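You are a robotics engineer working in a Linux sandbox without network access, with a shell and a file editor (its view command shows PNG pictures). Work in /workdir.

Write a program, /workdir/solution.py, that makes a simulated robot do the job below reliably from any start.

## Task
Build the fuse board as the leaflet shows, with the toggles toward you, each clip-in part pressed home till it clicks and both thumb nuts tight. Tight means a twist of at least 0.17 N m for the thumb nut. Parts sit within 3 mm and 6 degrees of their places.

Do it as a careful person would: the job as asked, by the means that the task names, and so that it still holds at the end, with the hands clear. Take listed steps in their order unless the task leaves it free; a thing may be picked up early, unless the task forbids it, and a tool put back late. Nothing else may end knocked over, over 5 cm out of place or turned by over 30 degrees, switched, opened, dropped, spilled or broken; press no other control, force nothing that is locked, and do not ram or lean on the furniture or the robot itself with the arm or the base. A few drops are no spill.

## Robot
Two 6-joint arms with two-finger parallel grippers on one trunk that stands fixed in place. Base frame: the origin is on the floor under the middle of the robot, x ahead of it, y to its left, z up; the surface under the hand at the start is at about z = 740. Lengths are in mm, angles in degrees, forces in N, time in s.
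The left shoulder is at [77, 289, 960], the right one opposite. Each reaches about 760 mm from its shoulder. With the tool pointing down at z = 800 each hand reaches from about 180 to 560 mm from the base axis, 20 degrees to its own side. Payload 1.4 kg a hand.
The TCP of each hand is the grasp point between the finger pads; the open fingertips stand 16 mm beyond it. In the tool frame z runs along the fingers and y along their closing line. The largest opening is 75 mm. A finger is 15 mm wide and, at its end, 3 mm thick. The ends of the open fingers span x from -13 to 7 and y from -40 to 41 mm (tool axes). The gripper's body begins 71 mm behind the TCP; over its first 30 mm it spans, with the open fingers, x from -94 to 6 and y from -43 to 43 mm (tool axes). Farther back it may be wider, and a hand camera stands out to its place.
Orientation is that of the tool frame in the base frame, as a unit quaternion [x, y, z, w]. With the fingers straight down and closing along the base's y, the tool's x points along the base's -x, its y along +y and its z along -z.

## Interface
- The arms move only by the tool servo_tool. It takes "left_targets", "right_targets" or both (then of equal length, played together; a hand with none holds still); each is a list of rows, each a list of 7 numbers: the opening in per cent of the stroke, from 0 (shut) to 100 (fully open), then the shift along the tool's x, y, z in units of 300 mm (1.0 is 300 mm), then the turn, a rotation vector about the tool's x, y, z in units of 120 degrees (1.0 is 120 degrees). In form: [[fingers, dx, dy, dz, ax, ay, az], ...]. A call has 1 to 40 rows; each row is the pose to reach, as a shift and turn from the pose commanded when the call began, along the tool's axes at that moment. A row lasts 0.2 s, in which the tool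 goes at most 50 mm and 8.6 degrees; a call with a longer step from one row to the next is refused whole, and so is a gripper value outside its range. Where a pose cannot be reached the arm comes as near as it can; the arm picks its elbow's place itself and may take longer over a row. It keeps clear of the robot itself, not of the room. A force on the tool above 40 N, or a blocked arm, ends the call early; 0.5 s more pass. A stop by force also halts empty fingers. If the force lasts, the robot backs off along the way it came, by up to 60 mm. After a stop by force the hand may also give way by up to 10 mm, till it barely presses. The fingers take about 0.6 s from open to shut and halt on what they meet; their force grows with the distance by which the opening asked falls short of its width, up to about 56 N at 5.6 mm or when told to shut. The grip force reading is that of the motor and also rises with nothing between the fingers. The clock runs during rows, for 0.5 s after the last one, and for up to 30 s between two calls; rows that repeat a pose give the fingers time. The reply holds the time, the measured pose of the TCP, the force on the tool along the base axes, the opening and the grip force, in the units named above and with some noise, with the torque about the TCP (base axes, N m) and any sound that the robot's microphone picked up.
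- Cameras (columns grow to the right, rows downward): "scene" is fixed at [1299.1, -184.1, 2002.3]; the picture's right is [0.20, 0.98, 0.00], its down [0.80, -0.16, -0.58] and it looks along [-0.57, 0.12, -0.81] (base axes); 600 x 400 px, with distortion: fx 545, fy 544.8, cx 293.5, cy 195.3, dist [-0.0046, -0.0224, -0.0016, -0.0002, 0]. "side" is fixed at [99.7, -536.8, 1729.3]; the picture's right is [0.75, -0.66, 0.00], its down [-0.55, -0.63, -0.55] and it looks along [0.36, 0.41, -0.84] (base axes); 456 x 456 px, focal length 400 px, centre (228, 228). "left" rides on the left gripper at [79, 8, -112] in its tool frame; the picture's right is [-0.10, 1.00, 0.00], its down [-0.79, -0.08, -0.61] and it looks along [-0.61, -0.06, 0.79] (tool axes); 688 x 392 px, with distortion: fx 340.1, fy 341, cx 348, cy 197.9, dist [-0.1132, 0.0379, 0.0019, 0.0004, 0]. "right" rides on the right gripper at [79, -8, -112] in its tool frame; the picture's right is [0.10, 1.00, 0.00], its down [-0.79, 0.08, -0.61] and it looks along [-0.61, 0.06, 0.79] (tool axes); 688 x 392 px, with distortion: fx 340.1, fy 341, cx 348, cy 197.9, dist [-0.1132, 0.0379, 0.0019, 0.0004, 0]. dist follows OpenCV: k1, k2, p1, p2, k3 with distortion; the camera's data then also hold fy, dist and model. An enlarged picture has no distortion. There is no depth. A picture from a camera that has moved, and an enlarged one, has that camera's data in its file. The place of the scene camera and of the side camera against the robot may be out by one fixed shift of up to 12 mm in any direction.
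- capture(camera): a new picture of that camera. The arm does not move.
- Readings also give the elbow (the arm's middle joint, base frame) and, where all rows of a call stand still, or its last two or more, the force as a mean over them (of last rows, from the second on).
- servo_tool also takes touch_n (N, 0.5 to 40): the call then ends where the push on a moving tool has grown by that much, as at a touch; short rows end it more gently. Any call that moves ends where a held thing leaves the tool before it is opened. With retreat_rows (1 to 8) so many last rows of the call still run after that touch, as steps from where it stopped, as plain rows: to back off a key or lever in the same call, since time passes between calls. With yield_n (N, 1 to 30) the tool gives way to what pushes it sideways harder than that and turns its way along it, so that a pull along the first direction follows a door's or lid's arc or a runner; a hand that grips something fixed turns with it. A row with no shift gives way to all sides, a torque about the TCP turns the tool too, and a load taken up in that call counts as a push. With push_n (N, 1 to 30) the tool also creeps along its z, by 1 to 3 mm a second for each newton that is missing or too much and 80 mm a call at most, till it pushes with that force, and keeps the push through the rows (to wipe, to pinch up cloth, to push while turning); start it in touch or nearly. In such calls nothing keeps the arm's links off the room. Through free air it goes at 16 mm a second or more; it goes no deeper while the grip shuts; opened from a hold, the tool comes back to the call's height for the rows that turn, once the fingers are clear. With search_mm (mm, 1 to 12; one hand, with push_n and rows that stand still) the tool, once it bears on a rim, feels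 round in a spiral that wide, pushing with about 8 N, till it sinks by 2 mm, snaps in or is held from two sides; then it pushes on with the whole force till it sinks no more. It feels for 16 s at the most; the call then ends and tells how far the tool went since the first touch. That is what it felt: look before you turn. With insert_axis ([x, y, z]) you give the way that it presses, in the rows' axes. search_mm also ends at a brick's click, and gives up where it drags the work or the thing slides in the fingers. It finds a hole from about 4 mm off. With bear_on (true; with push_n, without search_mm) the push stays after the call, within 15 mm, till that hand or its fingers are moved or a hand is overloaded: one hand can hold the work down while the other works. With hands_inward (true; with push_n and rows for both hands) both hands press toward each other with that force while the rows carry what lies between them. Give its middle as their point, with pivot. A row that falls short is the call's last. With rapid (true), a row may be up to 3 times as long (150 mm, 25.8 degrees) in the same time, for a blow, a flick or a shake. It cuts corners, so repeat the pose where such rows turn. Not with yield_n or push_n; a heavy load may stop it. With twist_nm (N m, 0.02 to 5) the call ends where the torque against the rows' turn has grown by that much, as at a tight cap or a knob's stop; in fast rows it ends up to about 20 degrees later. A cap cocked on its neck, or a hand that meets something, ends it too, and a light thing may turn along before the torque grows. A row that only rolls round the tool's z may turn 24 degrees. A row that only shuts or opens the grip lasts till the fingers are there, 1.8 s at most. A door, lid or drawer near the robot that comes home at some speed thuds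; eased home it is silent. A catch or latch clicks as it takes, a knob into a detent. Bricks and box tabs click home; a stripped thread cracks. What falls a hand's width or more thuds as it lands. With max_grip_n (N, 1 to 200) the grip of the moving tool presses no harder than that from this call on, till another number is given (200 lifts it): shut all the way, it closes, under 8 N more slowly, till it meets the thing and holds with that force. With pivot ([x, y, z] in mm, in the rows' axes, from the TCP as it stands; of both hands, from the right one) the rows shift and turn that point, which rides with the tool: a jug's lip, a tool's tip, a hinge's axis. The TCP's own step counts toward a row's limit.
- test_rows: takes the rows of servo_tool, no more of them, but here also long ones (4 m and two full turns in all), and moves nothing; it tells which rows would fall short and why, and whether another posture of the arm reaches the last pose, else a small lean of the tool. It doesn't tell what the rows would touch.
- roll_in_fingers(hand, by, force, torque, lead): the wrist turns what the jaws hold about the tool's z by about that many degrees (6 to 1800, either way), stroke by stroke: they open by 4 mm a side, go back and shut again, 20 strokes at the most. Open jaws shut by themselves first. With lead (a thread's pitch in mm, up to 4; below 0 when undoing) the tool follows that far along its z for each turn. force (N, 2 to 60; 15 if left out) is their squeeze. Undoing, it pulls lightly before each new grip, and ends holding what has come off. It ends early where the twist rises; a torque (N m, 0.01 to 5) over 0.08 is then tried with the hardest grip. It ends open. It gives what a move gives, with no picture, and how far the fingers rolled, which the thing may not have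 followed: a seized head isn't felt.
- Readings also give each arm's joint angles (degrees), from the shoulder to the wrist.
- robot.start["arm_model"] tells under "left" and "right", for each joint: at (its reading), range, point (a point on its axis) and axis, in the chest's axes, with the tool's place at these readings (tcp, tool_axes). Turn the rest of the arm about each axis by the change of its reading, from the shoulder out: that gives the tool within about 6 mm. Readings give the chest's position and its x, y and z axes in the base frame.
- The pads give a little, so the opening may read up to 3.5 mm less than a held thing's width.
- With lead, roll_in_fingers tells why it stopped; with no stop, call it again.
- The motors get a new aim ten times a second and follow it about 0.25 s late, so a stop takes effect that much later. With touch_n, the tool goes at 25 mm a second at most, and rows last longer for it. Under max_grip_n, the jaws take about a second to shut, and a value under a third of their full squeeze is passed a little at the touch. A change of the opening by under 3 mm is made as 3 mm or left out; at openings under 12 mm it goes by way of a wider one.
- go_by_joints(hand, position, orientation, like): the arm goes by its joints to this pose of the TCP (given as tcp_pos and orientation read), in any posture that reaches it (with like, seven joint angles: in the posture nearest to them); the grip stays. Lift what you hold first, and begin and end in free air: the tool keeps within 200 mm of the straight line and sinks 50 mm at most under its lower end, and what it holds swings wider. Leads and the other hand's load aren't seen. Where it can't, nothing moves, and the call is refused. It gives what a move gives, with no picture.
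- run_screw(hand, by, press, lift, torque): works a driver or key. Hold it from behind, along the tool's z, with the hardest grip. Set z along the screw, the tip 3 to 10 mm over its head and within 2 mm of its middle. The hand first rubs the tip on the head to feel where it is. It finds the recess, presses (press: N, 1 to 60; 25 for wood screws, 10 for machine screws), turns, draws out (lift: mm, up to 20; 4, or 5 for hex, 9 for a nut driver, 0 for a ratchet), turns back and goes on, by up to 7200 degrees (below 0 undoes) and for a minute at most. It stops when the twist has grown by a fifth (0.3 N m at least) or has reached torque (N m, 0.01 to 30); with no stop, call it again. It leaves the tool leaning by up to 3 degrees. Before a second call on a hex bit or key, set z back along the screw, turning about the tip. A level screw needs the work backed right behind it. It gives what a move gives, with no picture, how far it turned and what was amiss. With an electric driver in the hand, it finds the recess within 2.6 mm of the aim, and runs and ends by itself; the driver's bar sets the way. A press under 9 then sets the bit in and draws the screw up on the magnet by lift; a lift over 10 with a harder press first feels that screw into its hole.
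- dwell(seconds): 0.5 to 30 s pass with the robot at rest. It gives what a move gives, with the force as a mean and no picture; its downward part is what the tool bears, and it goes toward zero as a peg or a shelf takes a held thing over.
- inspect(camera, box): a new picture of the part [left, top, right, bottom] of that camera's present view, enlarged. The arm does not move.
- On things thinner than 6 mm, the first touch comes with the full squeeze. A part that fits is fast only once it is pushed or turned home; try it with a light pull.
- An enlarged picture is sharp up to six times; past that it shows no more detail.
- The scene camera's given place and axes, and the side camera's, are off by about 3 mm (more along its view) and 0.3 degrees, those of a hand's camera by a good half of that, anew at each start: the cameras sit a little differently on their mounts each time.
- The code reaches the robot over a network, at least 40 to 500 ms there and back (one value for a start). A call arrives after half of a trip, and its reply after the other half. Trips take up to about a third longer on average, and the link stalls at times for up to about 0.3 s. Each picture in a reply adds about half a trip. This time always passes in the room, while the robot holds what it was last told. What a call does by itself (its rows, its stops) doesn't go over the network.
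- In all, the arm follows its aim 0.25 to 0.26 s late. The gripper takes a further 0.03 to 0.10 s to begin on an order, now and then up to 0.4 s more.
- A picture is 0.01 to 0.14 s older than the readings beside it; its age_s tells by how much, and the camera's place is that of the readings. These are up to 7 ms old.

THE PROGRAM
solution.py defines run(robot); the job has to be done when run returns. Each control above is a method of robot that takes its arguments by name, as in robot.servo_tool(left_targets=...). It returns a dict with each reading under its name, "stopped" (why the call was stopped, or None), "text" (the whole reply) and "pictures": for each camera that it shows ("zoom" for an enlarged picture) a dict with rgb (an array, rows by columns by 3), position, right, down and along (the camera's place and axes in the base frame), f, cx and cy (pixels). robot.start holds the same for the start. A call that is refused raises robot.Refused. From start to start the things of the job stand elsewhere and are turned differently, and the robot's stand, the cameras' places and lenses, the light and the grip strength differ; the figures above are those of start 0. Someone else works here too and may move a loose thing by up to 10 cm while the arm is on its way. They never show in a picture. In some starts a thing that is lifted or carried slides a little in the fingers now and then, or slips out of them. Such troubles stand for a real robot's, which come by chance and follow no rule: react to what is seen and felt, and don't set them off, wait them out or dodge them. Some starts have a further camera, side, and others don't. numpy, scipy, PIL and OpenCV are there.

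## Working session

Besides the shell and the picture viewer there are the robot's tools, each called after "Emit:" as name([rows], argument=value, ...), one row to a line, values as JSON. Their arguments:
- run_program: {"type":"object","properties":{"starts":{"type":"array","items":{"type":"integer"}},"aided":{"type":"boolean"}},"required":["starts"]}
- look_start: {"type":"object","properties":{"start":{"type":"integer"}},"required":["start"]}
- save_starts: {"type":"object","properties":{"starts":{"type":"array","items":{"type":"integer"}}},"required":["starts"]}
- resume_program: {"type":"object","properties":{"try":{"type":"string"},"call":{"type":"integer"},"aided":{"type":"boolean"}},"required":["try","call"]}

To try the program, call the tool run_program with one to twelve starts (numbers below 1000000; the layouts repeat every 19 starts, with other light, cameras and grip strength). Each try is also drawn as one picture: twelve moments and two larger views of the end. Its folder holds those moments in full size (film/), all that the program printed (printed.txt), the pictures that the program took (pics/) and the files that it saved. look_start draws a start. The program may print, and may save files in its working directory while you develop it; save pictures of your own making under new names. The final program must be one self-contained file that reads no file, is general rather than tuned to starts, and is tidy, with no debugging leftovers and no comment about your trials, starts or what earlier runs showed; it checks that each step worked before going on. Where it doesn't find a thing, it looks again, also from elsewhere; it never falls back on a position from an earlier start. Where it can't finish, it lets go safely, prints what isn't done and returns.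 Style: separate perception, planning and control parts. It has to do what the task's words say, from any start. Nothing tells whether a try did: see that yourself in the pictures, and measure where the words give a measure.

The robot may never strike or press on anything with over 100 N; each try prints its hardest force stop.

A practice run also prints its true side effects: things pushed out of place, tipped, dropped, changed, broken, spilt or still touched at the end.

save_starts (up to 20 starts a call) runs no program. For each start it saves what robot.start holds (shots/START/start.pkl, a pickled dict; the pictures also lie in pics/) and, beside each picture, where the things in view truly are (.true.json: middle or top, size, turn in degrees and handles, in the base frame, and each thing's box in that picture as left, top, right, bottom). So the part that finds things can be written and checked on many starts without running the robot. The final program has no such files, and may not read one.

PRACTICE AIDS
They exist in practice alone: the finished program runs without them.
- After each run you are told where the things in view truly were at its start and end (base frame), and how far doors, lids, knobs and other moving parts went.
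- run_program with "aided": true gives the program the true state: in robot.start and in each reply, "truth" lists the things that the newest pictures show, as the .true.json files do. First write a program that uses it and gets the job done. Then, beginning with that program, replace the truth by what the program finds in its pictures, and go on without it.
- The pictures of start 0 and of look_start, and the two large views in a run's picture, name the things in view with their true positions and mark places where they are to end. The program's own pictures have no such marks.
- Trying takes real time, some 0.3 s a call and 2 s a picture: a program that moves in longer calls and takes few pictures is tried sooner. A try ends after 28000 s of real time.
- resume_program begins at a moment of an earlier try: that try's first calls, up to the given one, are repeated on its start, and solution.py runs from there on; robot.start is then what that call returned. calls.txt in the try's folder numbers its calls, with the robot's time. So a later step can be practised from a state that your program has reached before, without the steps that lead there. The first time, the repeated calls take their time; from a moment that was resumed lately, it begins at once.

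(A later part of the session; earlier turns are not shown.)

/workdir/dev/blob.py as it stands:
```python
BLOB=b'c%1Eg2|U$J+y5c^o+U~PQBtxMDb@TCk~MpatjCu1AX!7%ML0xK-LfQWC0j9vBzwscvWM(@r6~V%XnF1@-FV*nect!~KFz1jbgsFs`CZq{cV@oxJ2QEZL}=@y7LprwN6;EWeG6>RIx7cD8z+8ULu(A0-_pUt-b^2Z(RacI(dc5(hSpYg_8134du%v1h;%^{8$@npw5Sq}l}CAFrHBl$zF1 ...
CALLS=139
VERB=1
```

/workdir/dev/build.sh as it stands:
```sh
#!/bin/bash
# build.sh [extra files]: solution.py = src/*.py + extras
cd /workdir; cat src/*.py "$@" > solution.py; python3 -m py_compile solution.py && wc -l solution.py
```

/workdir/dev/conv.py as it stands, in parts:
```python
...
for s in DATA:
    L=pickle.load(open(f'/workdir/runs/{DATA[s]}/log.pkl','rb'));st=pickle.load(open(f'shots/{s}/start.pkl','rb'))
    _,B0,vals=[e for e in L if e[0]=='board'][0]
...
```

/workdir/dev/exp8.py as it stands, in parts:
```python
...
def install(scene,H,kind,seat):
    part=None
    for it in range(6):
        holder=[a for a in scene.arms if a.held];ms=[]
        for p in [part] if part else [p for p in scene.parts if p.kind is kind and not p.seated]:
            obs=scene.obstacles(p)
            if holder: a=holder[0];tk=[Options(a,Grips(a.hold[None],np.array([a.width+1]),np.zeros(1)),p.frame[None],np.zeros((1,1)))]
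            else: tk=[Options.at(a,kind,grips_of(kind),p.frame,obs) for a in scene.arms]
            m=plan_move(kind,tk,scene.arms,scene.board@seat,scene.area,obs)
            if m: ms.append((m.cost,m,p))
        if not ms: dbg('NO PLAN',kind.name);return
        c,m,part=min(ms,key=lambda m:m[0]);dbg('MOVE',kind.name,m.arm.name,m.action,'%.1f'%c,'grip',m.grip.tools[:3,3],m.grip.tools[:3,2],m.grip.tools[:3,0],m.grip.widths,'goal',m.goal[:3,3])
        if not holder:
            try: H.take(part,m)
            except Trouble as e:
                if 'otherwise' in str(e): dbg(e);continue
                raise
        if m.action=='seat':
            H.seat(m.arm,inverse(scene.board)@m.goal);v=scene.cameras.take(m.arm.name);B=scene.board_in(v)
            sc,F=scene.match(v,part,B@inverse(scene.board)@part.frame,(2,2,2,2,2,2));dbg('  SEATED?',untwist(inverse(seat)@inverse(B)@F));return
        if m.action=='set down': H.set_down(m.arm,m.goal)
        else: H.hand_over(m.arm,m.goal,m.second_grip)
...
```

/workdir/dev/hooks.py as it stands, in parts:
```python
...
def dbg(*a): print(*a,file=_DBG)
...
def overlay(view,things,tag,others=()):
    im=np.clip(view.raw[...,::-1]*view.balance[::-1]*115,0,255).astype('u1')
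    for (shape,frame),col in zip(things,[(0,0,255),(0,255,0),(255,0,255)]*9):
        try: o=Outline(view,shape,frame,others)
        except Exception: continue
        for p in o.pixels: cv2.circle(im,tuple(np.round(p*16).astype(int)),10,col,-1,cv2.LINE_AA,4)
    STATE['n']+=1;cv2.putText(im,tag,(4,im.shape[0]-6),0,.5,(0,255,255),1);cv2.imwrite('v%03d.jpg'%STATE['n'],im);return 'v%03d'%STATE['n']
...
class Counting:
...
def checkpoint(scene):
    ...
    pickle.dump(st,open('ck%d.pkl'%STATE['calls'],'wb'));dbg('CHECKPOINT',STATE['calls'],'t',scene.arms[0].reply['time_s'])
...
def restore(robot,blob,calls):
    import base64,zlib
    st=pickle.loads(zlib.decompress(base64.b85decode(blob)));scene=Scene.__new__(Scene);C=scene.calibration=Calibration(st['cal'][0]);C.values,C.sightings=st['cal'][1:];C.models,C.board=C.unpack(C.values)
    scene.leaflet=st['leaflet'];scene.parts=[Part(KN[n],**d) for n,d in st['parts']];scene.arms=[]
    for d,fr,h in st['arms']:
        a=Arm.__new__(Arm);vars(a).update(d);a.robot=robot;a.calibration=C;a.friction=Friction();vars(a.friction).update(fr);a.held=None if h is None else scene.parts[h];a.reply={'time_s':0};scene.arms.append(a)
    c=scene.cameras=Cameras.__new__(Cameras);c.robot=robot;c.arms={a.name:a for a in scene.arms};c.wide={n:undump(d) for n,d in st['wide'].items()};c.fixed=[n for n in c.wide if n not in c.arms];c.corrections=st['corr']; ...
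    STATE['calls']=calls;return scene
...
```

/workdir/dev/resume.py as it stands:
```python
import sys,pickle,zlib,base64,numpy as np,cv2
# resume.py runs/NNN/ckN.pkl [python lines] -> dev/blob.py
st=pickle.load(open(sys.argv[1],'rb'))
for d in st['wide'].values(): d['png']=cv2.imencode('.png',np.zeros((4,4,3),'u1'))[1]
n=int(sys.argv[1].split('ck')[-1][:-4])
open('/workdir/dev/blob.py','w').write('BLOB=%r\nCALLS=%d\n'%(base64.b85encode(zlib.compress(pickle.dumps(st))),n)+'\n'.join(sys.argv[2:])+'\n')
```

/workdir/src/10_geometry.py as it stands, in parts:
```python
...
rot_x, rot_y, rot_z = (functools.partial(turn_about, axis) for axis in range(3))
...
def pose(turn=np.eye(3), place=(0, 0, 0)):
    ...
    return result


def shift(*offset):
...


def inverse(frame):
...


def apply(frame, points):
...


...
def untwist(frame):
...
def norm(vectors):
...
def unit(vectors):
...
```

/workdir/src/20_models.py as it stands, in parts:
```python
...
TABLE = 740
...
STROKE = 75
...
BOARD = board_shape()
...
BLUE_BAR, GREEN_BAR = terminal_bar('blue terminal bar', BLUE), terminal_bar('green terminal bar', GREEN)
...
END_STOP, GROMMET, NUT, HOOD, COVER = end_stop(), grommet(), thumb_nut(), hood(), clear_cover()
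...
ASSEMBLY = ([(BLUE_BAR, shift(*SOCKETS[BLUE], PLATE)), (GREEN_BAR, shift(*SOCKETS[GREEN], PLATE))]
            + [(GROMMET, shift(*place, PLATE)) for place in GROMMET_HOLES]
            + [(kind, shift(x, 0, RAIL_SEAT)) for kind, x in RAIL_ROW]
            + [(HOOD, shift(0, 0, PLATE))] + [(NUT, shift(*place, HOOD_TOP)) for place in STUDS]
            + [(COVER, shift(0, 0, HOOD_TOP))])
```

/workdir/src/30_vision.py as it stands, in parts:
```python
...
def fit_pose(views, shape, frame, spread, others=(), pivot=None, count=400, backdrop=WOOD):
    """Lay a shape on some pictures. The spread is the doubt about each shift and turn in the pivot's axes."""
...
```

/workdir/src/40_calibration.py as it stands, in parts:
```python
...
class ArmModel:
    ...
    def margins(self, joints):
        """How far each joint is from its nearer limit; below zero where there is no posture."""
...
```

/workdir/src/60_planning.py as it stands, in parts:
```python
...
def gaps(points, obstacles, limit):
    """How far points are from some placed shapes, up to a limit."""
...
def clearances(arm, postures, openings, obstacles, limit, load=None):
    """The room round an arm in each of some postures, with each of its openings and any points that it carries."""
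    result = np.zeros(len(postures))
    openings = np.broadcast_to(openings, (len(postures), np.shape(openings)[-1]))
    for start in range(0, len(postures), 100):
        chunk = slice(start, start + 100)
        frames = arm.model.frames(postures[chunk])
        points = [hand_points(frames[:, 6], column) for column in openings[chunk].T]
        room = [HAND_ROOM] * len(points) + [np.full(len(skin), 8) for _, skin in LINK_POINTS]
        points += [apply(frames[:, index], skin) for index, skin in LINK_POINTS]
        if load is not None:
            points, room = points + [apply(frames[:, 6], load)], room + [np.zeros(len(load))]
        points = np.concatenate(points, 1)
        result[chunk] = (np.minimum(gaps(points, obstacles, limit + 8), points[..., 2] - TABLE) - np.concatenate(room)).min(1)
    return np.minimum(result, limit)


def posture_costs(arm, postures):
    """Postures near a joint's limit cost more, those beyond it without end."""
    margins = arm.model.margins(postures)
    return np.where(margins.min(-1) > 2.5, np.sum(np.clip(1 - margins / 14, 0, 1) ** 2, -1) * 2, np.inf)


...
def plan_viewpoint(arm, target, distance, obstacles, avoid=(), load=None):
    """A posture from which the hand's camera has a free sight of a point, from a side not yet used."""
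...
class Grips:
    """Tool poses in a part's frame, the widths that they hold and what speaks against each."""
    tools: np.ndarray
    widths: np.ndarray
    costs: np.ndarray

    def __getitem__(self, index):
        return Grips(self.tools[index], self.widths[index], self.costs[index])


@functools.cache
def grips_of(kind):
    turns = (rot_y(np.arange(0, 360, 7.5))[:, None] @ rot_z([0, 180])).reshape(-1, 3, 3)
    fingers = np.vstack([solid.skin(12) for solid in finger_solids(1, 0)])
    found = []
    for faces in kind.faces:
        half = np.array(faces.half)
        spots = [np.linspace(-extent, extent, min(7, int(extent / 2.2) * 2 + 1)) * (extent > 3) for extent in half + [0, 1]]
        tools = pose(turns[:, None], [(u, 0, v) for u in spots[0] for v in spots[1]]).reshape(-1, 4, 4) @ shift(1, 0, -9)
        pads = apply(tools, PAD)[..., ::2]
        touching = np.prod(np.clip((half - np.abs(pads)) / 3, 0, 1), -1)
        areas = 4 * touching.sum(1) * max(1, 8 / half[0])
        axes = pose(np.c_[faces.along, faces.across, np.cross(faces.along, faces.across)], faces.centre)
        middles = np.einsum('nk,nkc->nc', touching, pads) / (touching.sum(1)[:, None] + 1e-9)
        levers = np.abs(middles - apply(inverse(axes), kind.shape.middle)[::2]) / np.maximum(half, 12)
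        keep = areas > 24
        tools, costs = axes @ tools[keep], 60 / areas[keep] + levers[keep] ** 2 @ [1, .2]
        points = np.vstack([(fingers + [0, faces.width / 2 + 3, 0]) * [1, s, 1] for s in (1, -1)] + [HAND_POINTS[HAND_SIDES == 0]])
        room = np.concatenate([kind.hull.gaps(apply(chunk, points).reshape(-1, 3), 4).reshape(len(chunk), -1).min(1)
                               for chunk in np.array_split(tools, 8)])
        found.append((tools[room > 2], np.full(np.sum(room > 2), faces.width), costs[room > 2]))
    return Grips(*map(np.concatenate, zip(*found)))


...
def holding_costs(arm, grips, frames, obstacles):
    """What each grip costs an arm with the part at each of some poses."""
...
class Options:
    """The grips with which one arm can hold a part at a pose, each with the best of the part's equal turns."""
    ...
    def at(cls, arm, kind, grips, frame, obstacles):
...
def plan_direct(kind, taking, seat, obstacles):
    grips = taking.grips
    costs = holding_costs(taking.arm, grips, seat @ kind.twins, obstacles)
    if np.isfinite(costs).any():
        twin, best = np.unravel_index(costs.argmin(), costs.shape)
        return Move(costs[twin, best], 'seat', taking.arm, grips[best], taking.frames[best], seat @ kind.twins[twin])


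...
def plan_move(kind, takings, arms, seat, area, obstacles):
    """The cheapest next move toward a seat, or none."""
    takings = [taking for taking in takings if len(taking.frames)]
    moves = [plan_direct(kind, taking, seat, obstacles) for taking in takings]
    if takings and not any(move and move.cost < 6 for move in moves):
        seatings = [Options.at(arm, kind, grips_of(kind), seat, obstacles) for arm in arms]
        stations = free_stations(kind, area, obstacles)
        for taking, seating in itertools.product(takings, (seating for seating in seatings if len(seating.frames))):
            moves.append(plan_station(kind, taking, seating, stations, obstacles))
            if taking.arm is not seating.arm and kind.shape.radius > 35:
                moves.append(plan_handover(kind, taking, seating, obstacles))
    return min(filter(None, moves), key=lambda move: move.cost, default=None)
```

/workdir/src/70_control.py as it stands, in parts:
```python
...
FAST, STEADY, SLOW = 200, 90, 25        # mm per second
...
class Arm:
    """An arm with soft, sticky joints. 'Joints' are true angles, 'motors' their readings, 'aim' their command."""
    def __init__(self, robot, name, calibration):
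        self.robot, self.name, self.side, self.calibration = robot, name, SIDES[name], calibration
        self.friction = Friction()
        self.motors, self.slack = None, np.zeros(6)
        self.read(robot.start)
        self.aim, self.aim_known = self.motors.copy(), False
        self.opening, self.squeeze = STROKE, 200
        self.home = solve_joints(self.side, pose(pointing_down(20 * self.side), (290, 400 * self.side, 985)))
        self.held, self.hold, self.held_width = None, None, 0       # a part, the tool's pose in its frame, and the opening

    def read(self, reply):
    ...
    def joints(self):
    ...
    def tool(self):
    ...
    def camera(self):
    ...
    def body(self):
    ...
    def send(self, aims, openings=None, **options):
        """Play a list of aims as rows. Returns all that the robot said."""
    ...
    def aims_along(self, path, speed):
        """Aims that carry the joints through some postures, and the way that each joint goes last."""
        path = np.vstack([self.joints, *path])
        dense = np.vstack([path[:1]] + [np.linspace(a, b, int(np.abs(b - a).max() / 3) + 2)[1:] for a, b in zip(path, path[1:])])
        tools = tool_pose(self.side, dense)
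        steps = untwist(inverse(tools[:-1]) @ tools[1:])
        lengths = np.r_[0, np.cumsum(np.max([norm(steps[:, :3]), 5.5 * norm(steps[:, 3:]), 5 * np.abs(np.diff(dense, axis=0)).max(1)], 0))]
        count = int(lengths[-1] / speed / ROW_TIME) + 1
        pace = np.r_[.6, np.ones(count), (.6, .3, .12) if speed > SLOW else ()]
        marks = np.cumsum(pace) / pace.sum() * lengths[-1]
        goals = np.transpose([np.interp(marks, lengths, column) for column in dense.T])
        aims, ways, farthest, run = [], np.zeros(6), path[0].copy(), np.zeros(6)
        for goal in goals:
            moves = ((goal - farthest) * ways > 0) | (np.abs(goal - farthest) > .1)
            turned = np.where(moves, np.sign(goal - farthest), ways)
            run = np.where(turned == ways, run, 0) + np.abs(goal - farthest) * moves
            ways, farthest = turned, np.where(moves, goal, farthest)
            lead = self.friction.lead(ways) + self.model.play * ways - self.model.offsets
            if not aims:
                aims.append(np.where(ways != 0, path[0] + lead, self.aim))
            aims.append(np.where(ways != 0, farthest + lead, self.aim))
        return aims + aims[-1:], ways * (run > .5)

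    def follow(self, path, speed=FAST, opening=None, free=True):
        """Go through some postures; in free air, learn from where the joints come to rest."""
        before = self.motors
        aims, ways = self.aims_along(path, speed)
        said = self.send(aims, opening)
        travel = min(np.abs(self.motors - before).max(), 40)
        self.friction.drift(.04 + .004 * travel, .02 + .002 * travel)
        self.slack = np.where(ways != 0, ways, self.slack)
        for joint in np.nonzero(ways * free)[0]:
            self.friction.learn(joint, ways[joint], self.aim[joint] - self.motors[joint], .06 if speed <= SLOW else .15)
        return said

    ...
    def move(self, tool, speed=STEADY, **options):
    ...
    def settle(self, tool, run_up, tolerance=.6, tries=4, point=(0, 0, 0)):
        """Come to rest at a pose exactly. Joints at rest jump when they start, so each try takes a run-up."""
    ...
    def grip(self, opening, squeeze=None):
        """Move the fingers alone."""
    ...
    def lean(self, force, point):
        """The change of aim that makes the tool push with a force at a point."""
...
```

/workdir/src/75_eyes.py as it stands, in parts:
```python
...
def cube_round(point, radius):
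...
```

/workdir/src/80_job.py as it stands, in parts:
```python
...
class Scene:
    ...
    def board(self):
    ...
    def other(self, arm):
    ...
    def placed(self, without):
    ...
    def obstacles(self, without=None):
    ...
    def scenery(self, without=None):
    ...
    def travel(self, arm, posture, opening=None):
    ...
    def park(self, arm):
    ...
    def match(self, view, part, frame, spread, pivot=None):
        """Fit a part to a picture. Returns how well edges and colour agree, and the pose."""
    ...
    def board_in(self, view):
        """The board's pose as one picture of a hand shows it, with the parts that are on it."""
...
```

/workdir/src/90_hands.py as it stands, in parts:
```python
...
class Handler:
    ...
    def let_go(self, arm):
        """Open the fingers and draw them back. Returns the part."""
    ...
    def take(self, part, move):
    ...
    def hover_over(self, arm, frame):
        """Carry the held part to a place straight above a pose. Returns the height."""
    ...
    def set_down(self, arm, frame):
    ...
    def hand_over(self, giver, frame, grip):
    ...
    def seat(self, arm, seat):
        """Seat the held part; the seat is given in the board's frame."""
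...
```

```bash
cd /workdir
python3 - <<'E'
s=open('/workdir/src/60_planning.py').read()
s=s.replace('''    """Tool poses in a part's frame, the widths that they hold and what speaks against each."""
    tools: np.ndarray
    widths: np.ndarray
    costs: np.ndarray

    def __getitem__(self, index):
        return Grips(self.tools[index], self.widths[index], self.costs[index])
''','''    """Tool poses in a part's frame, the widths that they hold and what speaks against each."""
    tools: np.ndarray
    widths: np.ndarray
    costs: np.ndarray

    def __getitem__(self, index):
        return Grips(self.tools[index], self.widths[index], self.costs[index])

    def for_pressing(self):
        """The same grips, dearer the more a push down on the part would turn it in the fingers."""
        levers = np.sum(apply(self.tools, [(-1, 0, 10)])[:, 0] * np.cross(self.tools[:, :3, 1], Z), 1)
        return Grips(self.tools, self.widths, self.costs + (levers / 7) ** 2)
''')
s=s.replace("    grips = taking.grips\n    costs = holding_costs(taking.arm, grips, seat @ kind.twins, obstacles)","    grips = taking.grips.for_pressing()\n    costs = holding_costs(taking.arm, grips, seat @ kind.twins, obstacles)")
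s=s.replace("Options.at(arm, kind, grips_of(kind), seat, obstacles) for arm in arms]","Options.at(arm, kind, grips_of(kind).for_pressing(), seat, obstacles) for arm in arms]")
s=s.replace("np.minimum(gaps(points, obstacles, limit + 8), points[..., 2] - TABLE) - np.concatenate(room)","np.minimum(gaps(points, obstacles, limit + 8), 3 * (points[..., 2] - TABLE - 1.2)) - np.concatenate(room)")
s=s.replace("    return np.where(margins.min(-1) > 2.5, np.sum(np.clip(1 - margins / 14, 0, 1) ** 2, -1) * 2, np.inf)",
"    return np.where(margins.min(-1) > 2.5, np.sum(np.clip(1 - margins / [14, 14, 14, 14, 14, 14], 0, 1) ** 2, -1) * 2\n                    + np.clip(1 - (postures[..., 2] - 25) / 45, 0, 1) ** 2 * 4, np.inf)")
s=s.replace("spots = [np.linspace(-extent, extent, min(7, int(extent / 2.2) * 2 + 1)) * (extent > 3) for extent in half + [0, 1]]","spots = [np.linspace(-extent, extent, min(9, int(extent / 2) * 2 + 1)) * (extent > 3) for extent in half + [0, 1]]")
open('/workdir/src/60_planning.py','w').write(s)
s=open('/workdir/src/80_job.py').read()
s+='''
    def watch(self, arm, target):
        """Bring the other hand to where it sees a point under this hand from another side."""
        watcher = self.other(arm)
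        self.travel(watcher, plan_viewpoint(watcher, target, 260, self.obstacles(arm.held) + arm.body(), [arm.camera[:3, 3]]))

    def measure_held(self, arm):
        """From both hands' pictures: the board's pose as this arm sees it, and where on it the held part is."""
        part = arm.held
        self.placed(None)
        views = [self.cameras.take(arm.name), self.cameras.take(self.other(arm).name, cube_round(part.middle, 95))]
        boards = [self.board_in(view) for view in views]
        views[1].frame = boards[0] @ inverse(boards[1]) @ views[1].frame
        others = [(shape, boards[0] @ inverse(self.board) @ frame) for shape, frame in self.scenery(part)]
        fit = fit_pose(views, part.kind.shape, part.frame, (2, 2, 2, 1.5, 3, 1.5), others, arm.tool @ shift(0, 0, 8))
        arm.hold = inverse(fit.frame) @ arm.tool
        return boards[0], fit, views, others
'''
open('/workdir/src/80_job.py','w').write(s)
E
cat > dev/exp9.py <<'E'
def meas(scene,arm,seat,tag=''):
    B,fit,views,others=scene.measure_held(arm)
    e=untwist(inverse(B@seat)@fit.frame)
    dbg('    MEAS',tag,'%.2f'%fit.score,e,'hold',arm.hold[:3,3],arm.hold[:3,2]*57,[overlay(v,[(arm.held.kind.shape,fit.frame),(BOARD,B)],tag) for v in views]);return B,e
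def seat_exp(self,arm,seat):
    scene,part=self.scene,arm.held
    scene.park(scene.other(arm))
    height=self.hover_over(arm,scene.board@seat)
    arm.move(scene.board@shift(0,0,14)@seat@arm.hold,40)
    scene.watch(arm,part.middle)
    meas(scene,arm,seat);meas(scene,arm,seat)
    dbg('SEAT',seat.round(2).tolist());checkpoint(scene);raise SystemExit
Handler.seat=seat_exp
E
python3 dev/resume.py runs/013_start0/ck82.pkl "STEPS=[0];VERB=1"; dev/build.sh dev/hooks.py dev/exp8.py dev/exp9.py dev/blob.py
```

```text
2057 solution.py
```

Emit:
resume_program(try="013_start0", call=82, aided=true)

```text
start 0: the program ran to its end; ended at 279 s after 67 calls; force stops 0; side effects: fuse neutral is still touched; picture: runs/019_start0/film.png
truly, at the start (base frame, mm): fuse board hood middle [681.0, 383.0, 772.0], turned -62.0 degrees; red toggle main switch middle [704.0, -395.0, 758.0], turned 148.0 degrees; blue toggle safety switch middle [370.0, -521.0, 758.0], turned -96.0 degrees; green toggle breaker middle [506.0, -345.0, 776.0], turned -84.0 degrees; orange toggle breaker middle [446.0, -208.0, 776.0], turned -77.0 degrees; black toggle breaker middle [481.0, -397.0, 776.0], turned -81.0 degrees; black toggle breaker middle [588.0, -390.0, 776.0], turned -90.0 degrees; purple toggle breaker middle [438.0, -269.0, 776.0], turned -67.0 degrees; yellow toggle breaker middle [462.0, -446.0, 776.0], turned -97.0 degrees; end stop middle [600.0, -248.0, 745.0], turned -64.0 degrees; end stop middle [532.0, -199.0, 745.0], turned 172.0 degrees; blue terminal bar middle [273.0, -298.0, 747.0], turned -94.0 degrees; green terminal bar middle [338.0, -160.0, 747.0], turned -74.0 degrees; cable grommet middle [292.0, 272.0, 752.0], turned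 15.0 degrees; cable grommet middle [250.0, 376.0, 752.0], turned 55.0 degrees; cable grommet middle [357.0, 4.0, 752.0], turned 35.0 degrees
truly, at the end (base frame, mm): fuse board hood middle [681.0, 383.0, 772.0], turned -62.0 degrees; red toggle main switch middle [704.0, -395.0, 758.0], turned 148.0 degrees; blue toggle safety switch middle [370.0, -521.0, 758.0], turned -96.0 degrees; green toggle breaker middle [506.0, -345.0, 776.0], turned -84.0 degrees; orange toggle breaker middle [446.0, -208.0, 776.0], turned -77.0 degrees; black toggle breaker middle [481.0, -397.0, 776.0], turned -81.0 degrees; black toggle breaker middle [588.0, -390.0, 776.0], turned -90.0 degrees; purple toggle breaker middle [438.0, -269.0, 776.0], turned -67.0 degrees; yellow toggle breaker middle [462.0, -446.0, 776.0], turned -97.0 degrees; end stop middle [600.0, -248.0, 745.0], turned -64.0 degrees; end stop middle [532.0, -199.0, 745.0], turned 172.0 degrees; blue terminal bar middle [416.0, 48.0, 782.0], turned -90.0 degrees; green terminal bar middle [338.0, -160.0, 747.0], turned -74.0 degrees; cable grommet middle [292.0, 272.0, 752.0], turned 15.0 degrees; cable grommet middle [250.0, 376.0, 752.0], turned 55.0 degrees; cable grommet middle [357.0, 4.0, 752.0], turned 35.0 degrees
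```

```bash
cd /workdir; cat runs/019_start0/dbg.txt | cut -c1-200 | head -50
```

```text
CHECKPOINT 82 t 0
STEP 0 blue terminal bar
MOVE blue terminal bar right hand over 5.6 grip [25.  13.  11.8] [ 0. -1.  0.] [-1.  0.  0.] 23.6 goal [334.9  -8.3 933. ]
    match blue terminal bar 0.69 key 0.93 [-2.5  0.6  1.9  0.4  0.3  0.5] v001
    match blue terminal bar 0.51 key 0.94 [ 5.6 -0.6  0.4  0.   0.   0.5] v002
    settle 2 [-0.   0.7  0.1 -0.4  0.1 -0.1]
    reach [-0.2  0.1 -0.2 -0.1  0.1 -0. ] q [-21.  14. 150.  17.  89.  73.]
    grip right (0, 200) 23.2 55.5
    match blue terminal bar 0.54 key 0.91 [ 0.2 -0.4  1.2  2.2  0.   0.7] v003
    match blue terminal bar 0.58 key 0.92 [-0.  -0.   0.1  0.3 -0.2 -0.2] v004
    match blue terminal bar 0.78 key 0.75 [-0.8 -1.2  1.1 -0.8  1.1  1. ] v005
    settle 3 [-0.5 -0.2 -0.4  0.   0.   0.3]
    reach [-0.4  0.4  0.5 -0.1 -0.3 -0.1] q [25. 42. 76. 70. 34. 13.]
    grip left (0, 200) 13.1 56.0
    grip right (36.0,) 36.1 0.0
    match blue terminal bar 0.43 key 0.83 [ 1.9 -0.6 -5.3 -0.6  0.3  0.1] v006
MOVE blue terminal bar left set down 2.0 grip [-0.8 -0.6 20.7] [-0.  0. -1.] [ 1.  0. -0.] 14.1 goal [275.  459.2 740. ]
    match blue terminal bar 0.45 key 0.88 [ 0.1  0.1 -0.2  0.2 -0.5  0. ] v007
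    settle 2 [-0.  -0.3 -0.2  0.1  0.3  0.1]
    grip left (26.1,) 26.0 0.0
    match blue terminal bar 0.84 key 0.88 [-1.4  0.2  1.7  0.1  0.4  0.4] v008
MOVE blue terminal bar left seat 1.0 grip [-1.  0. 26.] [ 0.  0. -1.] [-1.  0. -0.] 14.0 goal [413.4  46.1 757.1]
    match blue terminal bar 0.81 key 0.88 [ 0.7 -0.3 -0.4  0.1  0.2 -0. ] v009
    settle 0 [ 0.5 -0.7 -0.5 -0.4 -0.  -0.3]
    settle 3 [ 0.3  0.7 -0.5  0.3  0.2  0.1]
    reach [-0.1 -0.3 -0.   0.1  0.   0. ] q [ -28.   20.  139.   23.   91. -103.]
    grip left (0, 200) 13.1 55.8
    match blue terminal bar 0.46 key 0.88 [-0.  -0.5 -0.6 -0.2  1.   0. ] v010
    match blue terminal bar 0.50 key 0.87 [ 0.1  0.  -0.3 -0.   0.6 -0.1] v011
    board [ 0.3 -0.9 -0.9 -0.2  0.  -0.1] v012
    board [-1.3 -0.5 -0.6 -0.2 -0.1  0.1] v013
    MEAS  0.55 [-1.7  2.2 13.8 -1.4 -1.5 -0.2] hold [-1.5  0.2 26.3] [  0.5   1.4 -57. ] ['v014', 'v015']
    board [ 0.4 -0.9 -0.9 -0.2  0.  -0.1] v016
    board [-1.4 -0.5 -0.6 -0.2 -0.1  0.1] v017
    MEAS  0.55 [-1.8  2.1 13.7 -1.5 -1.4 -0.3] hold [-1.5  0.2 26.4] [  0.5   1.5 -57. ] ['v018', 'v019']
SEAT [[1.0, 0.0, 0.0, -46.0], [0.0, 1.0, 0.0, -72.0], [0.0, 0.0, 1.0, 17.0], [0.0, 0.0, 0.0, 1.0]]
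CHECKPOINT 149 t 273.8
```

```bash
cd /workdir; cat > dev/m.py <<'E'
import cv2,numpy as np,sys,glob
# m.py RUN cols idx... -> /tmp/m.jpg
d=glob.glob('/workdir/runs/%03d_*'%int(sys.argv[1]) if sys.argv[1].isdigit() else '/workdir/runs/'+sys.argv[1])[0];c=int(sys.argv[2]);ims=[]
w=min(740,1500//c);h=w*430//740
for a in sys.argv[3:]:
    im=cv2.imread(d+('/v%03d.jpg'%int(a) if a.isdigit() else '/'+a));k=min(w/im.shape[1],h/im.shape[0]);im=cv2.resize(im,None,fx=k,fy=k,interpolation=cv2.INTER_AREA)
    b=np.zeros((h,w,3),'u1');b[:im.shape[0],:im.shape[1]]=im[:h,:w];cv2.putText(b,a,(3,12),0,.45,(0,255,255),1);ims.append(b)
while len(ims)%c: ims.append(ims[0]*0)
cv2.imwrite('/tmp/m.jpg',np.vstack([np.hstack(ims[i:i+c]) for i in range(0,len(ims),c)]))
E
python3 dev/m.py 19 2 6 11 14 15
```

```text
(no output)
```

View /tmp/m.jpg

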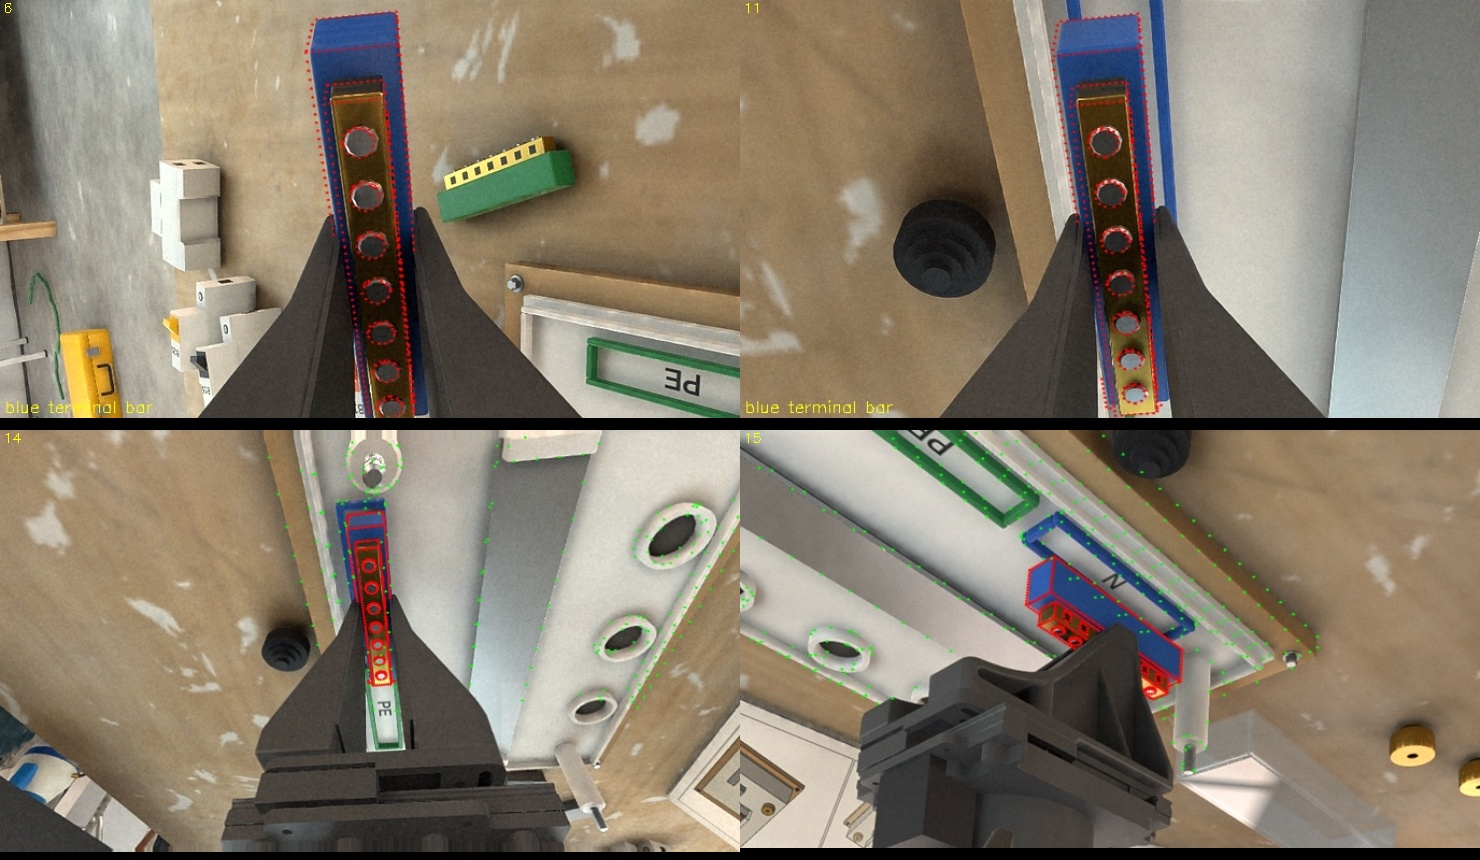

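```bash
cd /workdir; cat > /tmp/x.py <<'E'
def run(robot):
    robot=Counting(robot);scene=restore(robot,BLOB,CALLS);arm=scene.arms[0];seat=ASSEMBLY[0][1]
    F=lambda:(arm.reply['left_ft_force'],arm.reply['time_s'])
    arm.move(shift(0,0,-9)@arm.tool,SLOW,free=False);meas(scene,arm,seat,'landed');dbg(F())
    r=robot.servo_tool(left_targets=[[0,0,0,0,0,0,0]]*5,push_n=20,search_mm=5);arm.read(r);dbg(r['text']);meas(scene,arm,seat,'searched')
    r=robot.dwell(seconds=1);arm.read(r);dbg(F())
    r=robot.servo_tool(left_targets=[[35,0,0,0,0,0,0]]*5);t=arm.tool;arm.read(r);dbg(F(),untwist(inverse(t)@arm.tool))
    r=robot.servo_tool(left_targets=[[35,0,0,-i*.02,0,0,0] for i in range(1,8)]);arm.read(r);dbg(F(),untwist(inverse(t)@arm.tool))
E
python3 dev/resume.py runs/019_start0/ck149.pkl "VERB=1"; dev/build.sh dev/hooks.py dev/exp8.py dev/exp9.py dev/blob.py /tmp/x.py
```

```text
2065 solution.py
```

Emit:
resume_program(try="019_start0", call=149, aided=true)

```text
start 0: the program ran to its end; ended at 305 s after 9 calls; force stops 0; side effects: fuse neutral is still touched; picture: runs/020_start0/film.png
truly, at the start (base frame, mm): fuse board hood middle [681.0, 383.0, 772.0], turned -62.0 degrees; red toggle main switch middle [704.0, -395.0, 758.0], turned 148.0 degrees; blue toggle safety switch middle [370.0, -521.0, 758.0], turned -96.0 degrees; green toggle breaker middle [506.0, -345.0, 776.0], turned -84.0 degrees; orange toggle breaker middle [446.0, -208.0, 776.0], turned -77.0 degrees; black toggle breaker middle [481.0, -397.0, 776.0], turned -81.0 degrees; black toggle breaker middle [588.0, -390.0, 776.0], turned -90.0 degrees; purple toggle breaker middle [438.0, -269.0, 776.0], turned -67.0 degrees; yellow toggle breaker middle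 [462.0, -446.0, 776.0], turned -97.0 degrees; end stop middle [600.0, -248.0, 745.0], turned -64.0 degrees; end stop middle [532.0, -199.0, 745.0], turned 172.0 degrees; blue terminal bar middle [273.0, -298.0, 747.0], turned -94.0 degrees; green terminal bar middle [338.0, -160.0, 747.0], turned -74.0 degrees; cable grommet middle [292.0, 272.0, 752.0], turned 15.0 degrees; cable grommet middle [250.0, 376.0, 752.0], turned 55.0 degrees; cable grommet middle [357.0, 4.0, 752.0], turned 35.0 degrees
truly, at the end (base frame, mm): fuse board hood middle [681.0, 383.0, 772.0], turned -62.0 degrees; red toggle main switch middle [704.0, -395.0, 758.0], turned 148.0 degrees; blue toggle safety switch middle [370.0, -521.0, 758.0], turned -96.0 degrees; green toggle breaker middle [506.0, -345.0, 776.0], turned -84.0 degrees; orange toggle breaker middle [446.0, -208.0, 776.0], turned -77.0 degrees; black toggle breaker middle [481.0, -397.0, 776.0], turned -81.0 degrees; black toggle breaker middle [588.0, -390.0, 776.0], turned -90.0 degrees; purple toggle breaker middle [438.0, -269.0, 776.0], turned -67.0 degrees; yellow toggle breaker middle [462.0, -446.0, 776.0], turned -97.0 degrees; end stop middle [600.0, -248.0, 745.0], turned -64.0 degrees; end stop middle [532.0, -199.0, 745.0], turned 172.0 degrees; blue terminal bar middle [403.0, 50.0, 772.0], turned -85.0 degrees; green terminal bar middle [338.0, -160.0, 747.0], turned -74.0 degrees; cable grommet middle [292.0, 272.0, 752.0], turned 15.0 degrees; cable grommet middle [250.0, 376.0, 752.0], turned 55.0 degrees; cable grommet middle [357.0, 4.0, 752.0], turned 35.0 degrees
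```

```bash
cd /workdir; cat runs/020_start0/dbg.txt | cut -c1-400 | head -50
```

```text
    board [ 0.  -0.7 -0.9 -0.2  0.  -0.2] v001
    board [-1.3 -0.7 -0.7 -0.2 -0.1  0.1] v002
    MEAS landed 0.59 [-1.7  1.9  6.6 -1.1 -1.6 -0. ] hold [-1.4  0.3 25.1] [  0.4   1.1 -57. ] ['v003', 'v004']
([0.4, -0.2, 4.1], 280.9)
      said[153] the left tool went since the first touch: [2.1, 3.1, -0.9]
time_s: 299.1
left_tcp_pos: [413.6, 46.1, 786.6]
left_orientation: [0.7, 0.713, -0.002, 0.039]
left_ft_force: [5.6, 0.5, 9.6]
left_mean force: [0.28, -0.76, 10.24]
left_wrist_torque: [-0.22, 0.0, -0.01]
left_width: 13.1
left_gripper_force: 56.4
left_joint angles: [39.9, 48.0, 0.0, 81.1, 46.4, 89.4, -49.0]
left_elbow: [225.9, 162.1, 1136.9]
right_tcp_pos: [254.4, -87.7, 984.9]
right_orientation: [-0.352, 0.873, 0.137, 0.309]
right_ft_force: [1.7, 1.8, 1.4]
right_mean force: [2.11, 1.35, 1.57]
right_wrist_torque: [-0.04, 0.09, 0.05]
right_width: 36.1
right_gripper_force: 0.1
right_joint angles: [47.7, -23.0, 0.0, 127.8, 35.7, 91.1, 3.3]
right_elbow: [4.1, -362.0, 1203.0]
left joints allow a turn about the tool's z of: [70.0, -170.0]
the left tool went since the first touch: [2.1, 3.1, -0.9]
chest position: [-0.1, -0.1, 960.0]
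chest axes: [[1.0, 0.0, 0.0001], [0.0, 1.0, 0.0], [-0.0001, 0.0, 1.0]]
    board [ 2.  -3.7 -2.7 -0.5 -0.1 -0.3] v005
    board [-0.9 -0.2 -0.2 -0.1 -0.1  0.1] v006
    MEAS searched 0.61 [-5.   5.7  5.7  3.1  0.1  0.7] hold [-1.8  0.4 25.1] [  1.7   0.7 -57. ] ['v007', 'v008']
([5.2, -0.2, 10.1], 301.4)
([1.3, 0.0, 2.6], 303.2) [ -2.  -11.1   8.    1.4   0.2   0.8]
([0.3, -0.8, -1.8], 305.1) [  0.1 -16.2  -4.4   2.9   0.6   0.8]
```

```bash
cd /workdir
python3 - <<'E'
s=open('/workdir/src/70_control.py').read()
s=s.replace('''    def follow(self, path, speed=FAST, opening=None, free=True):
        """Go through some postures; in free air, learn from where the joints come to rest."""
        before = self.motors
        aims, ways = self.aims_along(path, speed)
        said = self.send(aims, opening)
''','''    def follow(self, path, speed=FAST, opening=None, free=True, push=None):
        """Go through some postures, with a push if given; in free air, learn from where the joints come to rest."""
        before, push = self.motors, np.zeros(6) if push is None else push
        aims, ways = self.aims_along(path, speed)
        pushes, self.push = np.linspace(self.push, push, len(aims) - 1), push
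        said = self.send(aims + pushes[np.r_[:len(pushes), -1]], opening)
''')
s=s.replace("np.where(ways != 0, path[0] + lead, self.aim)","np.where(ways != 0, path[0] + lead, self.aim - self.push)").replace("np.where(ways != 0, farthest + lead, self.aim)","np.where(ways != 0, farthest + lead, self.aim - self.push)")
s=s.replace("        self.opening, self.squeeze = STROKE, 200\n","        self.opening, self.squeeze, self.push = STROKE, 200, np.zeros(6)\n")
open('/workdir/src/70_control.py','w').write(s)
h=open('/workdir/dev/hooks.py').read()
h=h.replace("a=Arm.__new__(Arm);vars(a).update(d)","a=Arm.__new__(Arm);a.push=np.zeros(6);vars(a).update(d)")
open('/workdir/dev/hooks.py','w').write(h)
E
cat > /tmp/x.py <<'E'
def run(robot):
    robot=Counting(robot);scene=restore(robot,BLOB,CALLS);arm=scene.arms[0];seat=ASSEMBLY[0][1]
    B,e=meas(scene,arm,seat,'hover');S=B@seat;hold=arm.hold
    F=lambda t:dbg(t,untwist(inverse(S)@arm.tool@inverse(hold)),arm.reply['left_ft_force'],arm.reply['time_s'])
    sx,sy=1,1;c=np.array([40*sx,7*sy,0]);R=shift(c)@pose(rot_x(-10*sy)@rot_y(2*sx))@shift(-c);C=apply(S,c)
    P=lambda d,z,r:S@shift(-d*sx,-d*sy,z)@r@hold
    arm.settle(P(2.5,10,R),12*Z,1);F('hover')
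    arm.move(P(2.5,1,R),SLOW,free=False);F('land');meas(scene,arm,seat,'landed')
    f=S[:3,:3]@[3*sx,3*sy,-3]
    arm.move(P(0,0,R),SLOW,free=False,push=arm.lean(f,C));F('corner');meas(scene,arm,seat,'corner')
    arm.move(P(0,0,np.eye(4)),SLOW,free=False,push=arm.lean(f,C));F('level');meas(scene,arm,seat,'level')
    for force in (8,14,20,26):
        arm.move(P(0,0,np.eye(4)),SLOW,free=False,push=arm.lean(-force*Z,S[:3,3]));F(force)
    arm.move(P(0,0,np.eye(4)),SLOW,free=False);F(0);meas(scene,arm,seat,'eased')
    Handler(scene).let_go(arm)
E
python3 dev/resume.py runs/019_start0/ck149.pkl "VERB=1"; dev/build.sh dev/hooks.py dev/exp8.py dev/exp9.py dev/blob.py /tmp/x.py
```

```text
2073 solution.py
```

Emit:
resume_program(try="019_start0", call=149, aided=true)

```text
start 0: the program ran to its end; ended at 319 s after 28 calls; force stops 0; side effects: none; picture: runs/021_start0/film.png
truly, at the start (base frame, mm): fuse board hood middle [681.0, 383.0, 772.0], turned -62.0 degrees; red toggle main switch middle [704.0, -395.0, 758.0], turned 148.0 degrees; blue toggle safety switch middle [370.0, -521.0, 758.0], turned -96.0 degrees; green toggle breaker middle [506.0, -345.0, 776.0], turned -84.0 degrees; orange toggle breaker middle [446.0, -208.0, 776.0], turned -77.0 degrees; black toggle breaker middle [481.0, -397.0, 776.0], turned -81.0 degrees; black toggle breaker middle [588.0, -390.0, 776.0], turned -90.0 degrees; purple toggle breaker middle [438.0, -269.0, 776.0], turned -67.0 degrees; yellow toggle breaker middle [462.0, -446.0, 776.0], turned -97.0 degrees; end stop middle [600.0, -248.0, 745.0], turned -64.0 degrees; end stop middle [532.0, -199.0, 745.0], turned 172.0 degrees; blue terminal bar middle [273.0, -298.0, 747.0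], turned -94.0 degrees; green terminal bar middle [338.0, -160.0, 747.0], turned -74.0 degrees; cable grommet middle [292.0, 272.0, 752.0], turned 15.0 degrees; cable grommet middle [250.0, 376.0, 752.0], turned 55.0 degrees; cable grommet middle [357.0, 4.0, 752.0], turned 35.0 degrees
truly, at the end (base frame, mm): fuse board hood middle [681.0, 383.0, 772.0], turned -62.0 degrees; red toggle main switch middle [704.0, -395.0, 758.0], turned 148.0 degrees; blue toggle safety switch middle [370.0, -521.0, 758.0], turned -96.0 degrees; green toggle breaker middle [506.0, -345.0, 776.0], turned -84.0 degrees; orange toggle breaker middle [446.0, -208.0, 776.0], turned -77.0 degrees; black toggle breaker middle [481.0, -397.0, 776.0], turned -81.0 degrees; black toggle breaker middle [588.0, -390.0, 776.0], turned -90.0 degrees; purple toggle breaker middle [438.0, -269.0, 776.0], turned -67.0 degrees; yellow toggle breaker middle [462.0, -446.0, 776.0], turned -97.0 degrees; end stop middle [600.0, -248.0, 745.0], turned -64.0 degrees; end stop middle [532.0, -199.0, 745.0], turned 172.0 degrees; blue terminal bar middle [413.0, 46.0, 769.0], turned -90.0 degrees; green terminal bar middle [338.0, -160.0, 747.0], turned -74.0 degrees; cable grommet middle [292.0, 272.0, 752.0], turned 15.0 degrees; cable grommet middle [250.0, 376.0, 752.0], turned 55.0 degrees; cable grommet middle [357.0, 4.0, 752.0], turned 35.0 degrees
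```

```bash
cd /workdir; cat runs/021_start0/dbg.txt | cut -c1-400 | head -50
```

```text
    board [ 0.1 -1.  -0.7 -0.2  0.  -0.1] v001
    board [-1.1 -0.7 -0.6 -0.2 -0.1  0.1] v002
    MEAS hover 0.58 [-1.4  2.  15.5 -1.9 -1.3  0.1] hold [-1.4  0.3 25.1] [  0.6   1.9 -57. ] ['v003', 'v004']
    settle 4 [-1.4  0.4 -0.7 -0.2 -0.2  0.2]
hover [-1.  -1.5 13.2 -9.8  1.8 -0.4] [1.0, -0.3, 1.5] 295.7
land [-1.3 -2.2  6.5 -9.8  1.9 -0.3] [0.5, 0.5, 4.7] 297.3
    board [ 0.8 -1.3 -0.5 -0.1  0.  -0.2] v005
    board [-0.9 -0.4 -0.4 -0.1 -0.1  0. ] v006
    MEAS landed 0.58 [-1.9 -1.5  6.1 -8.7  1.4 -0.1] hold [-1.5  0.3 25.4] [  0.2   0.7 -57. ] ['v007', 'v008']
corner [ 2.7  1.   6.3 -9.7  1.7 -0.2] [-6.9, 6.0, 3.3] 299.7
    board [ 1.7  0.5 -0.3  0.2 -0.2 -0.1] v009
    board [-0.8 -0.2 -0.5 -0.2 -0.1  0. ] v010
    MEAS corner 0.55 [  0.8  -0.6   6.2 -10.3   1.8   0.2] hold [-1.4  0.2 25.3] [  0.5   2.1 -57. ] ['v011', 'v012']
level [1.7 0.6 2.2 0.  0.1 0. ] [2.0, -2.3, 4.2] 305.6
    board [ 0.7  0.6 -0.3  0.  -0.  -0. ] v013
    board [-0.9 -0.1 -0.6 -0.1 -0.1  0. ] v014
    MEAS level 0.54 [ 1.  -1.1  1.8 -1.8 -0.2  0.2] hold [-1.5  0.1 25.1] [  0.3   3.5 -56.9] ['v015', 'v016']
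8 [ 1.  -1.   1.  -0.2  0.1 -0. ] [3.4, -2.5, 7.8] 307.8
      said[170] heard: snap
14 [ 0.4 -1.4 -0.9 -0.2  0.1 -0.1] [2.9, -4.4, 13.1] 309.3
20 [ 0.3 -1.6 -2.  -0.1  0.  -0.1] [2.6, -3.4, 17.5] 310.6
26 [ 0.4 -1.7 -2.1 -0.2 -0.  -0.2] [-1.5, -1.0, 18.5] 312.0
0 [-0.1 -0.5  1.3  0.1 -0.  -0.1] [-1.7, 1.0, -6.1] 313.4
    board [-0.6 -0.7 -0.7 -0.2  0.1 -0. ] v017
    board [-1.2 -0.4 -0.4 -0.1 -0.1  0.1] v018
    MEAS eased 0.52 [ 0.5 -1.4  0.7 -2.1 -0.3  0.1] hold [-1.6 -0.1 25.2] [  0.5   4.  -56.9] ['v019', 'v020']
    grip left (26.1,) 26.0 0.1
```

```bash
cd /workdir
cat > dev/exp9.py <<'E'
def meas(scene,arm,seat,tag=''):
    B,fit,views,others=scene.measure_held(arm)
    e=untwist(inverse(B@seat)@fit.frame)
    dbg('    MEAS',tag,'%.2f'%fit.score,e,'hold',arm.hold[:3,3],arm.hold[:3,2]*57,[overlay(v,[(arm.held.kind.shape,fit.frame),(BOARD,B)],tag) for v in views]);return B,e
Scene.board_in=Scene.board_in.__closure__[[c.cell_contents.__class__.__name__=='function' and c.cell_contents.__name__=='board_in' for c in Scene.board_in.__closure__].index(True)].cell_contents
def reach(self,arm,hover,goal,tolerance):
    arm.settle(hover,12*unit(hover[:3,3]-goal[:3,3]),1.5,2)
    arm.move(goal,40)
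    for _ in range(3):
        miss=untwist(inverse(goal)@arm.tool);dbg('    reach',miss,arm.joints.round())
        if norm(miss[:3])<tolerance: return
        arm.move(goal,SLOW)
Handler.reach=reach
def seat_exp(self,arm,seat):
    scene,part=self.scene,arm.held;kind=part.kind
    scene.park(scene.other(arm))
    bar=kind in(BLUE_BAR,GREEN_BAR);rail=not bar and kind is not GROMMET
    aside=shift(4*rail*X)
    height=self.hover_over(arm,scene.board@aside@seat)
    scene.watch(arm,apply(scene.board@seat,(0,0,20)))
    B,e=meas(scene,arm,seat,'hover');S=B@seat;hold=arm.hold;A=B@shift(seat[:3,3])
    F=lambda t:dbg('   ',t,untwist(inverse(A)@arm.tool@inverse(hold)@inverse(S)@A),arm.reply[arm.name+'_ft_force'],arm.width)
    def go(off,force=(0,0,0),R=np.eye(4),speed=SLOW): return arm.move(A@shift(off)@R@inverse(A)@S@hold,speed,free=False,push=arm.lean(A[:3,:3]@force,A[:3,3]))
    if bar:
        c=np.array([40,7,0]);R=shift(c)@pose(rot_x(-10)@rot_y(2))@shift(-c)
        arm.settle(A@shift(-2.5,-2.5,14)@R@inverse(A)@S@hold,12*Z,1,3);F('hover')
        go((-2.5,-2.5,0),R=R);F('land');go((0,0,0),(3,3,-3),R);F('corner');go((0,0,0),(2,2,-3));F('level')
    elif rail:
        arm.settle(A@shift(4,0,height)@inverse(A)@S@hold,12*Z,1,3);F('hover')
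        go((4,0,9),speed=40);F('beside');meas(scene,arm,seat,'beside')
        go((0,0,9));F('slid');go((0,0,0),(0,0,-2));F('land');meas(scene,arm,seat,'landed')
    else:
        arm.settle(A@shift(0,0,14)@inverse(A)@S@hold,12*Z,.7,3);F('hover')
        go((0,0,0),(0,0,-2));F('land');meas(scene,arm,seat,'landed')
    for force in (7,12,17,22,27,32):
        said=go((0,0,0),(0,0,-force));F(force)
        if 'heard' in said: break
    arm.move(arm.tool,SLOW,free=False);F('eased');meas(scene,arm,seat,'eased')
    self.let_go(arm);part.frame,part.seated=scene.board@seat,True
Handler.seat=seat_exp
def install(scene,H,kind,seat):
    part=None
    for it in range(6):
        holder=[a for a in scene.arms if a.held];ms=[]
        for p in [part] if part else [holder[0].held] if holder else [p for p in scene.parts if p.kind is kind and not p.seated]:
            obs=scene.obstacles(p)
            if holder: a=holder[0];tk=[Options(a,Grips(a.hold[None],np.array([a.width+1]),np.zeros(1)),p.frame[None],np.zeros((1,1)))]
            else: tk=[Options.at(a,kind,grips_of(kind),p.frame,obs) for a in scene.arms]
            m=plan_move(kind,tk,scene.arms,scene.board@seat,scene.area,obs)
            if m: ms.append((m.cost,m,p))
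        if not ms: dbg('NO PLAN',kind.name);return
        c,m,part=min(ms,key=lambda m:m[0]);dbg('MOVE',kind.name,m.arm.name,m.action,'%.1f'%c,'grip',m.grip.tools[:3,3],m.grip.tools[:3,2],m.grip.tools[:3,0],m.grip.widths,'goal',m.goal[:3,3])
        if not holder:
            try: H.take(part,m)
            except Lost: raise
            except Trouble as e:
                if 'otherwise' in str(e): dbg(e);continue
                raise
        if m.action=='seat':
            checkpoint(scene);H.seat(m.arm,inverse(scene.board)@m.goal);v=scene.cameras.take(m.arm.name);B=scene.board_in(v)
            sc,F=scene.match(v,part,B@inverse(scene.board)@part.frame,(2,2,2,2,2,2));dbg('  SEATED?',untwist(inverse(seat)@inverse(B)@F));return
        if m.action=='set down': H.set_down(m.arm,m.goal)
        else: H.hand_over(m.arm,m.goal,m.second_grip)
E
python3 dev/resume.py runs/019_start0/ck149.pkl "VERB=1;STEPS=range(0,9)"; dev/build.sh dev/hooks.py dev/exp8.py dev/exp9.py dev/blob.py
```

```text
2108 solution.py
```

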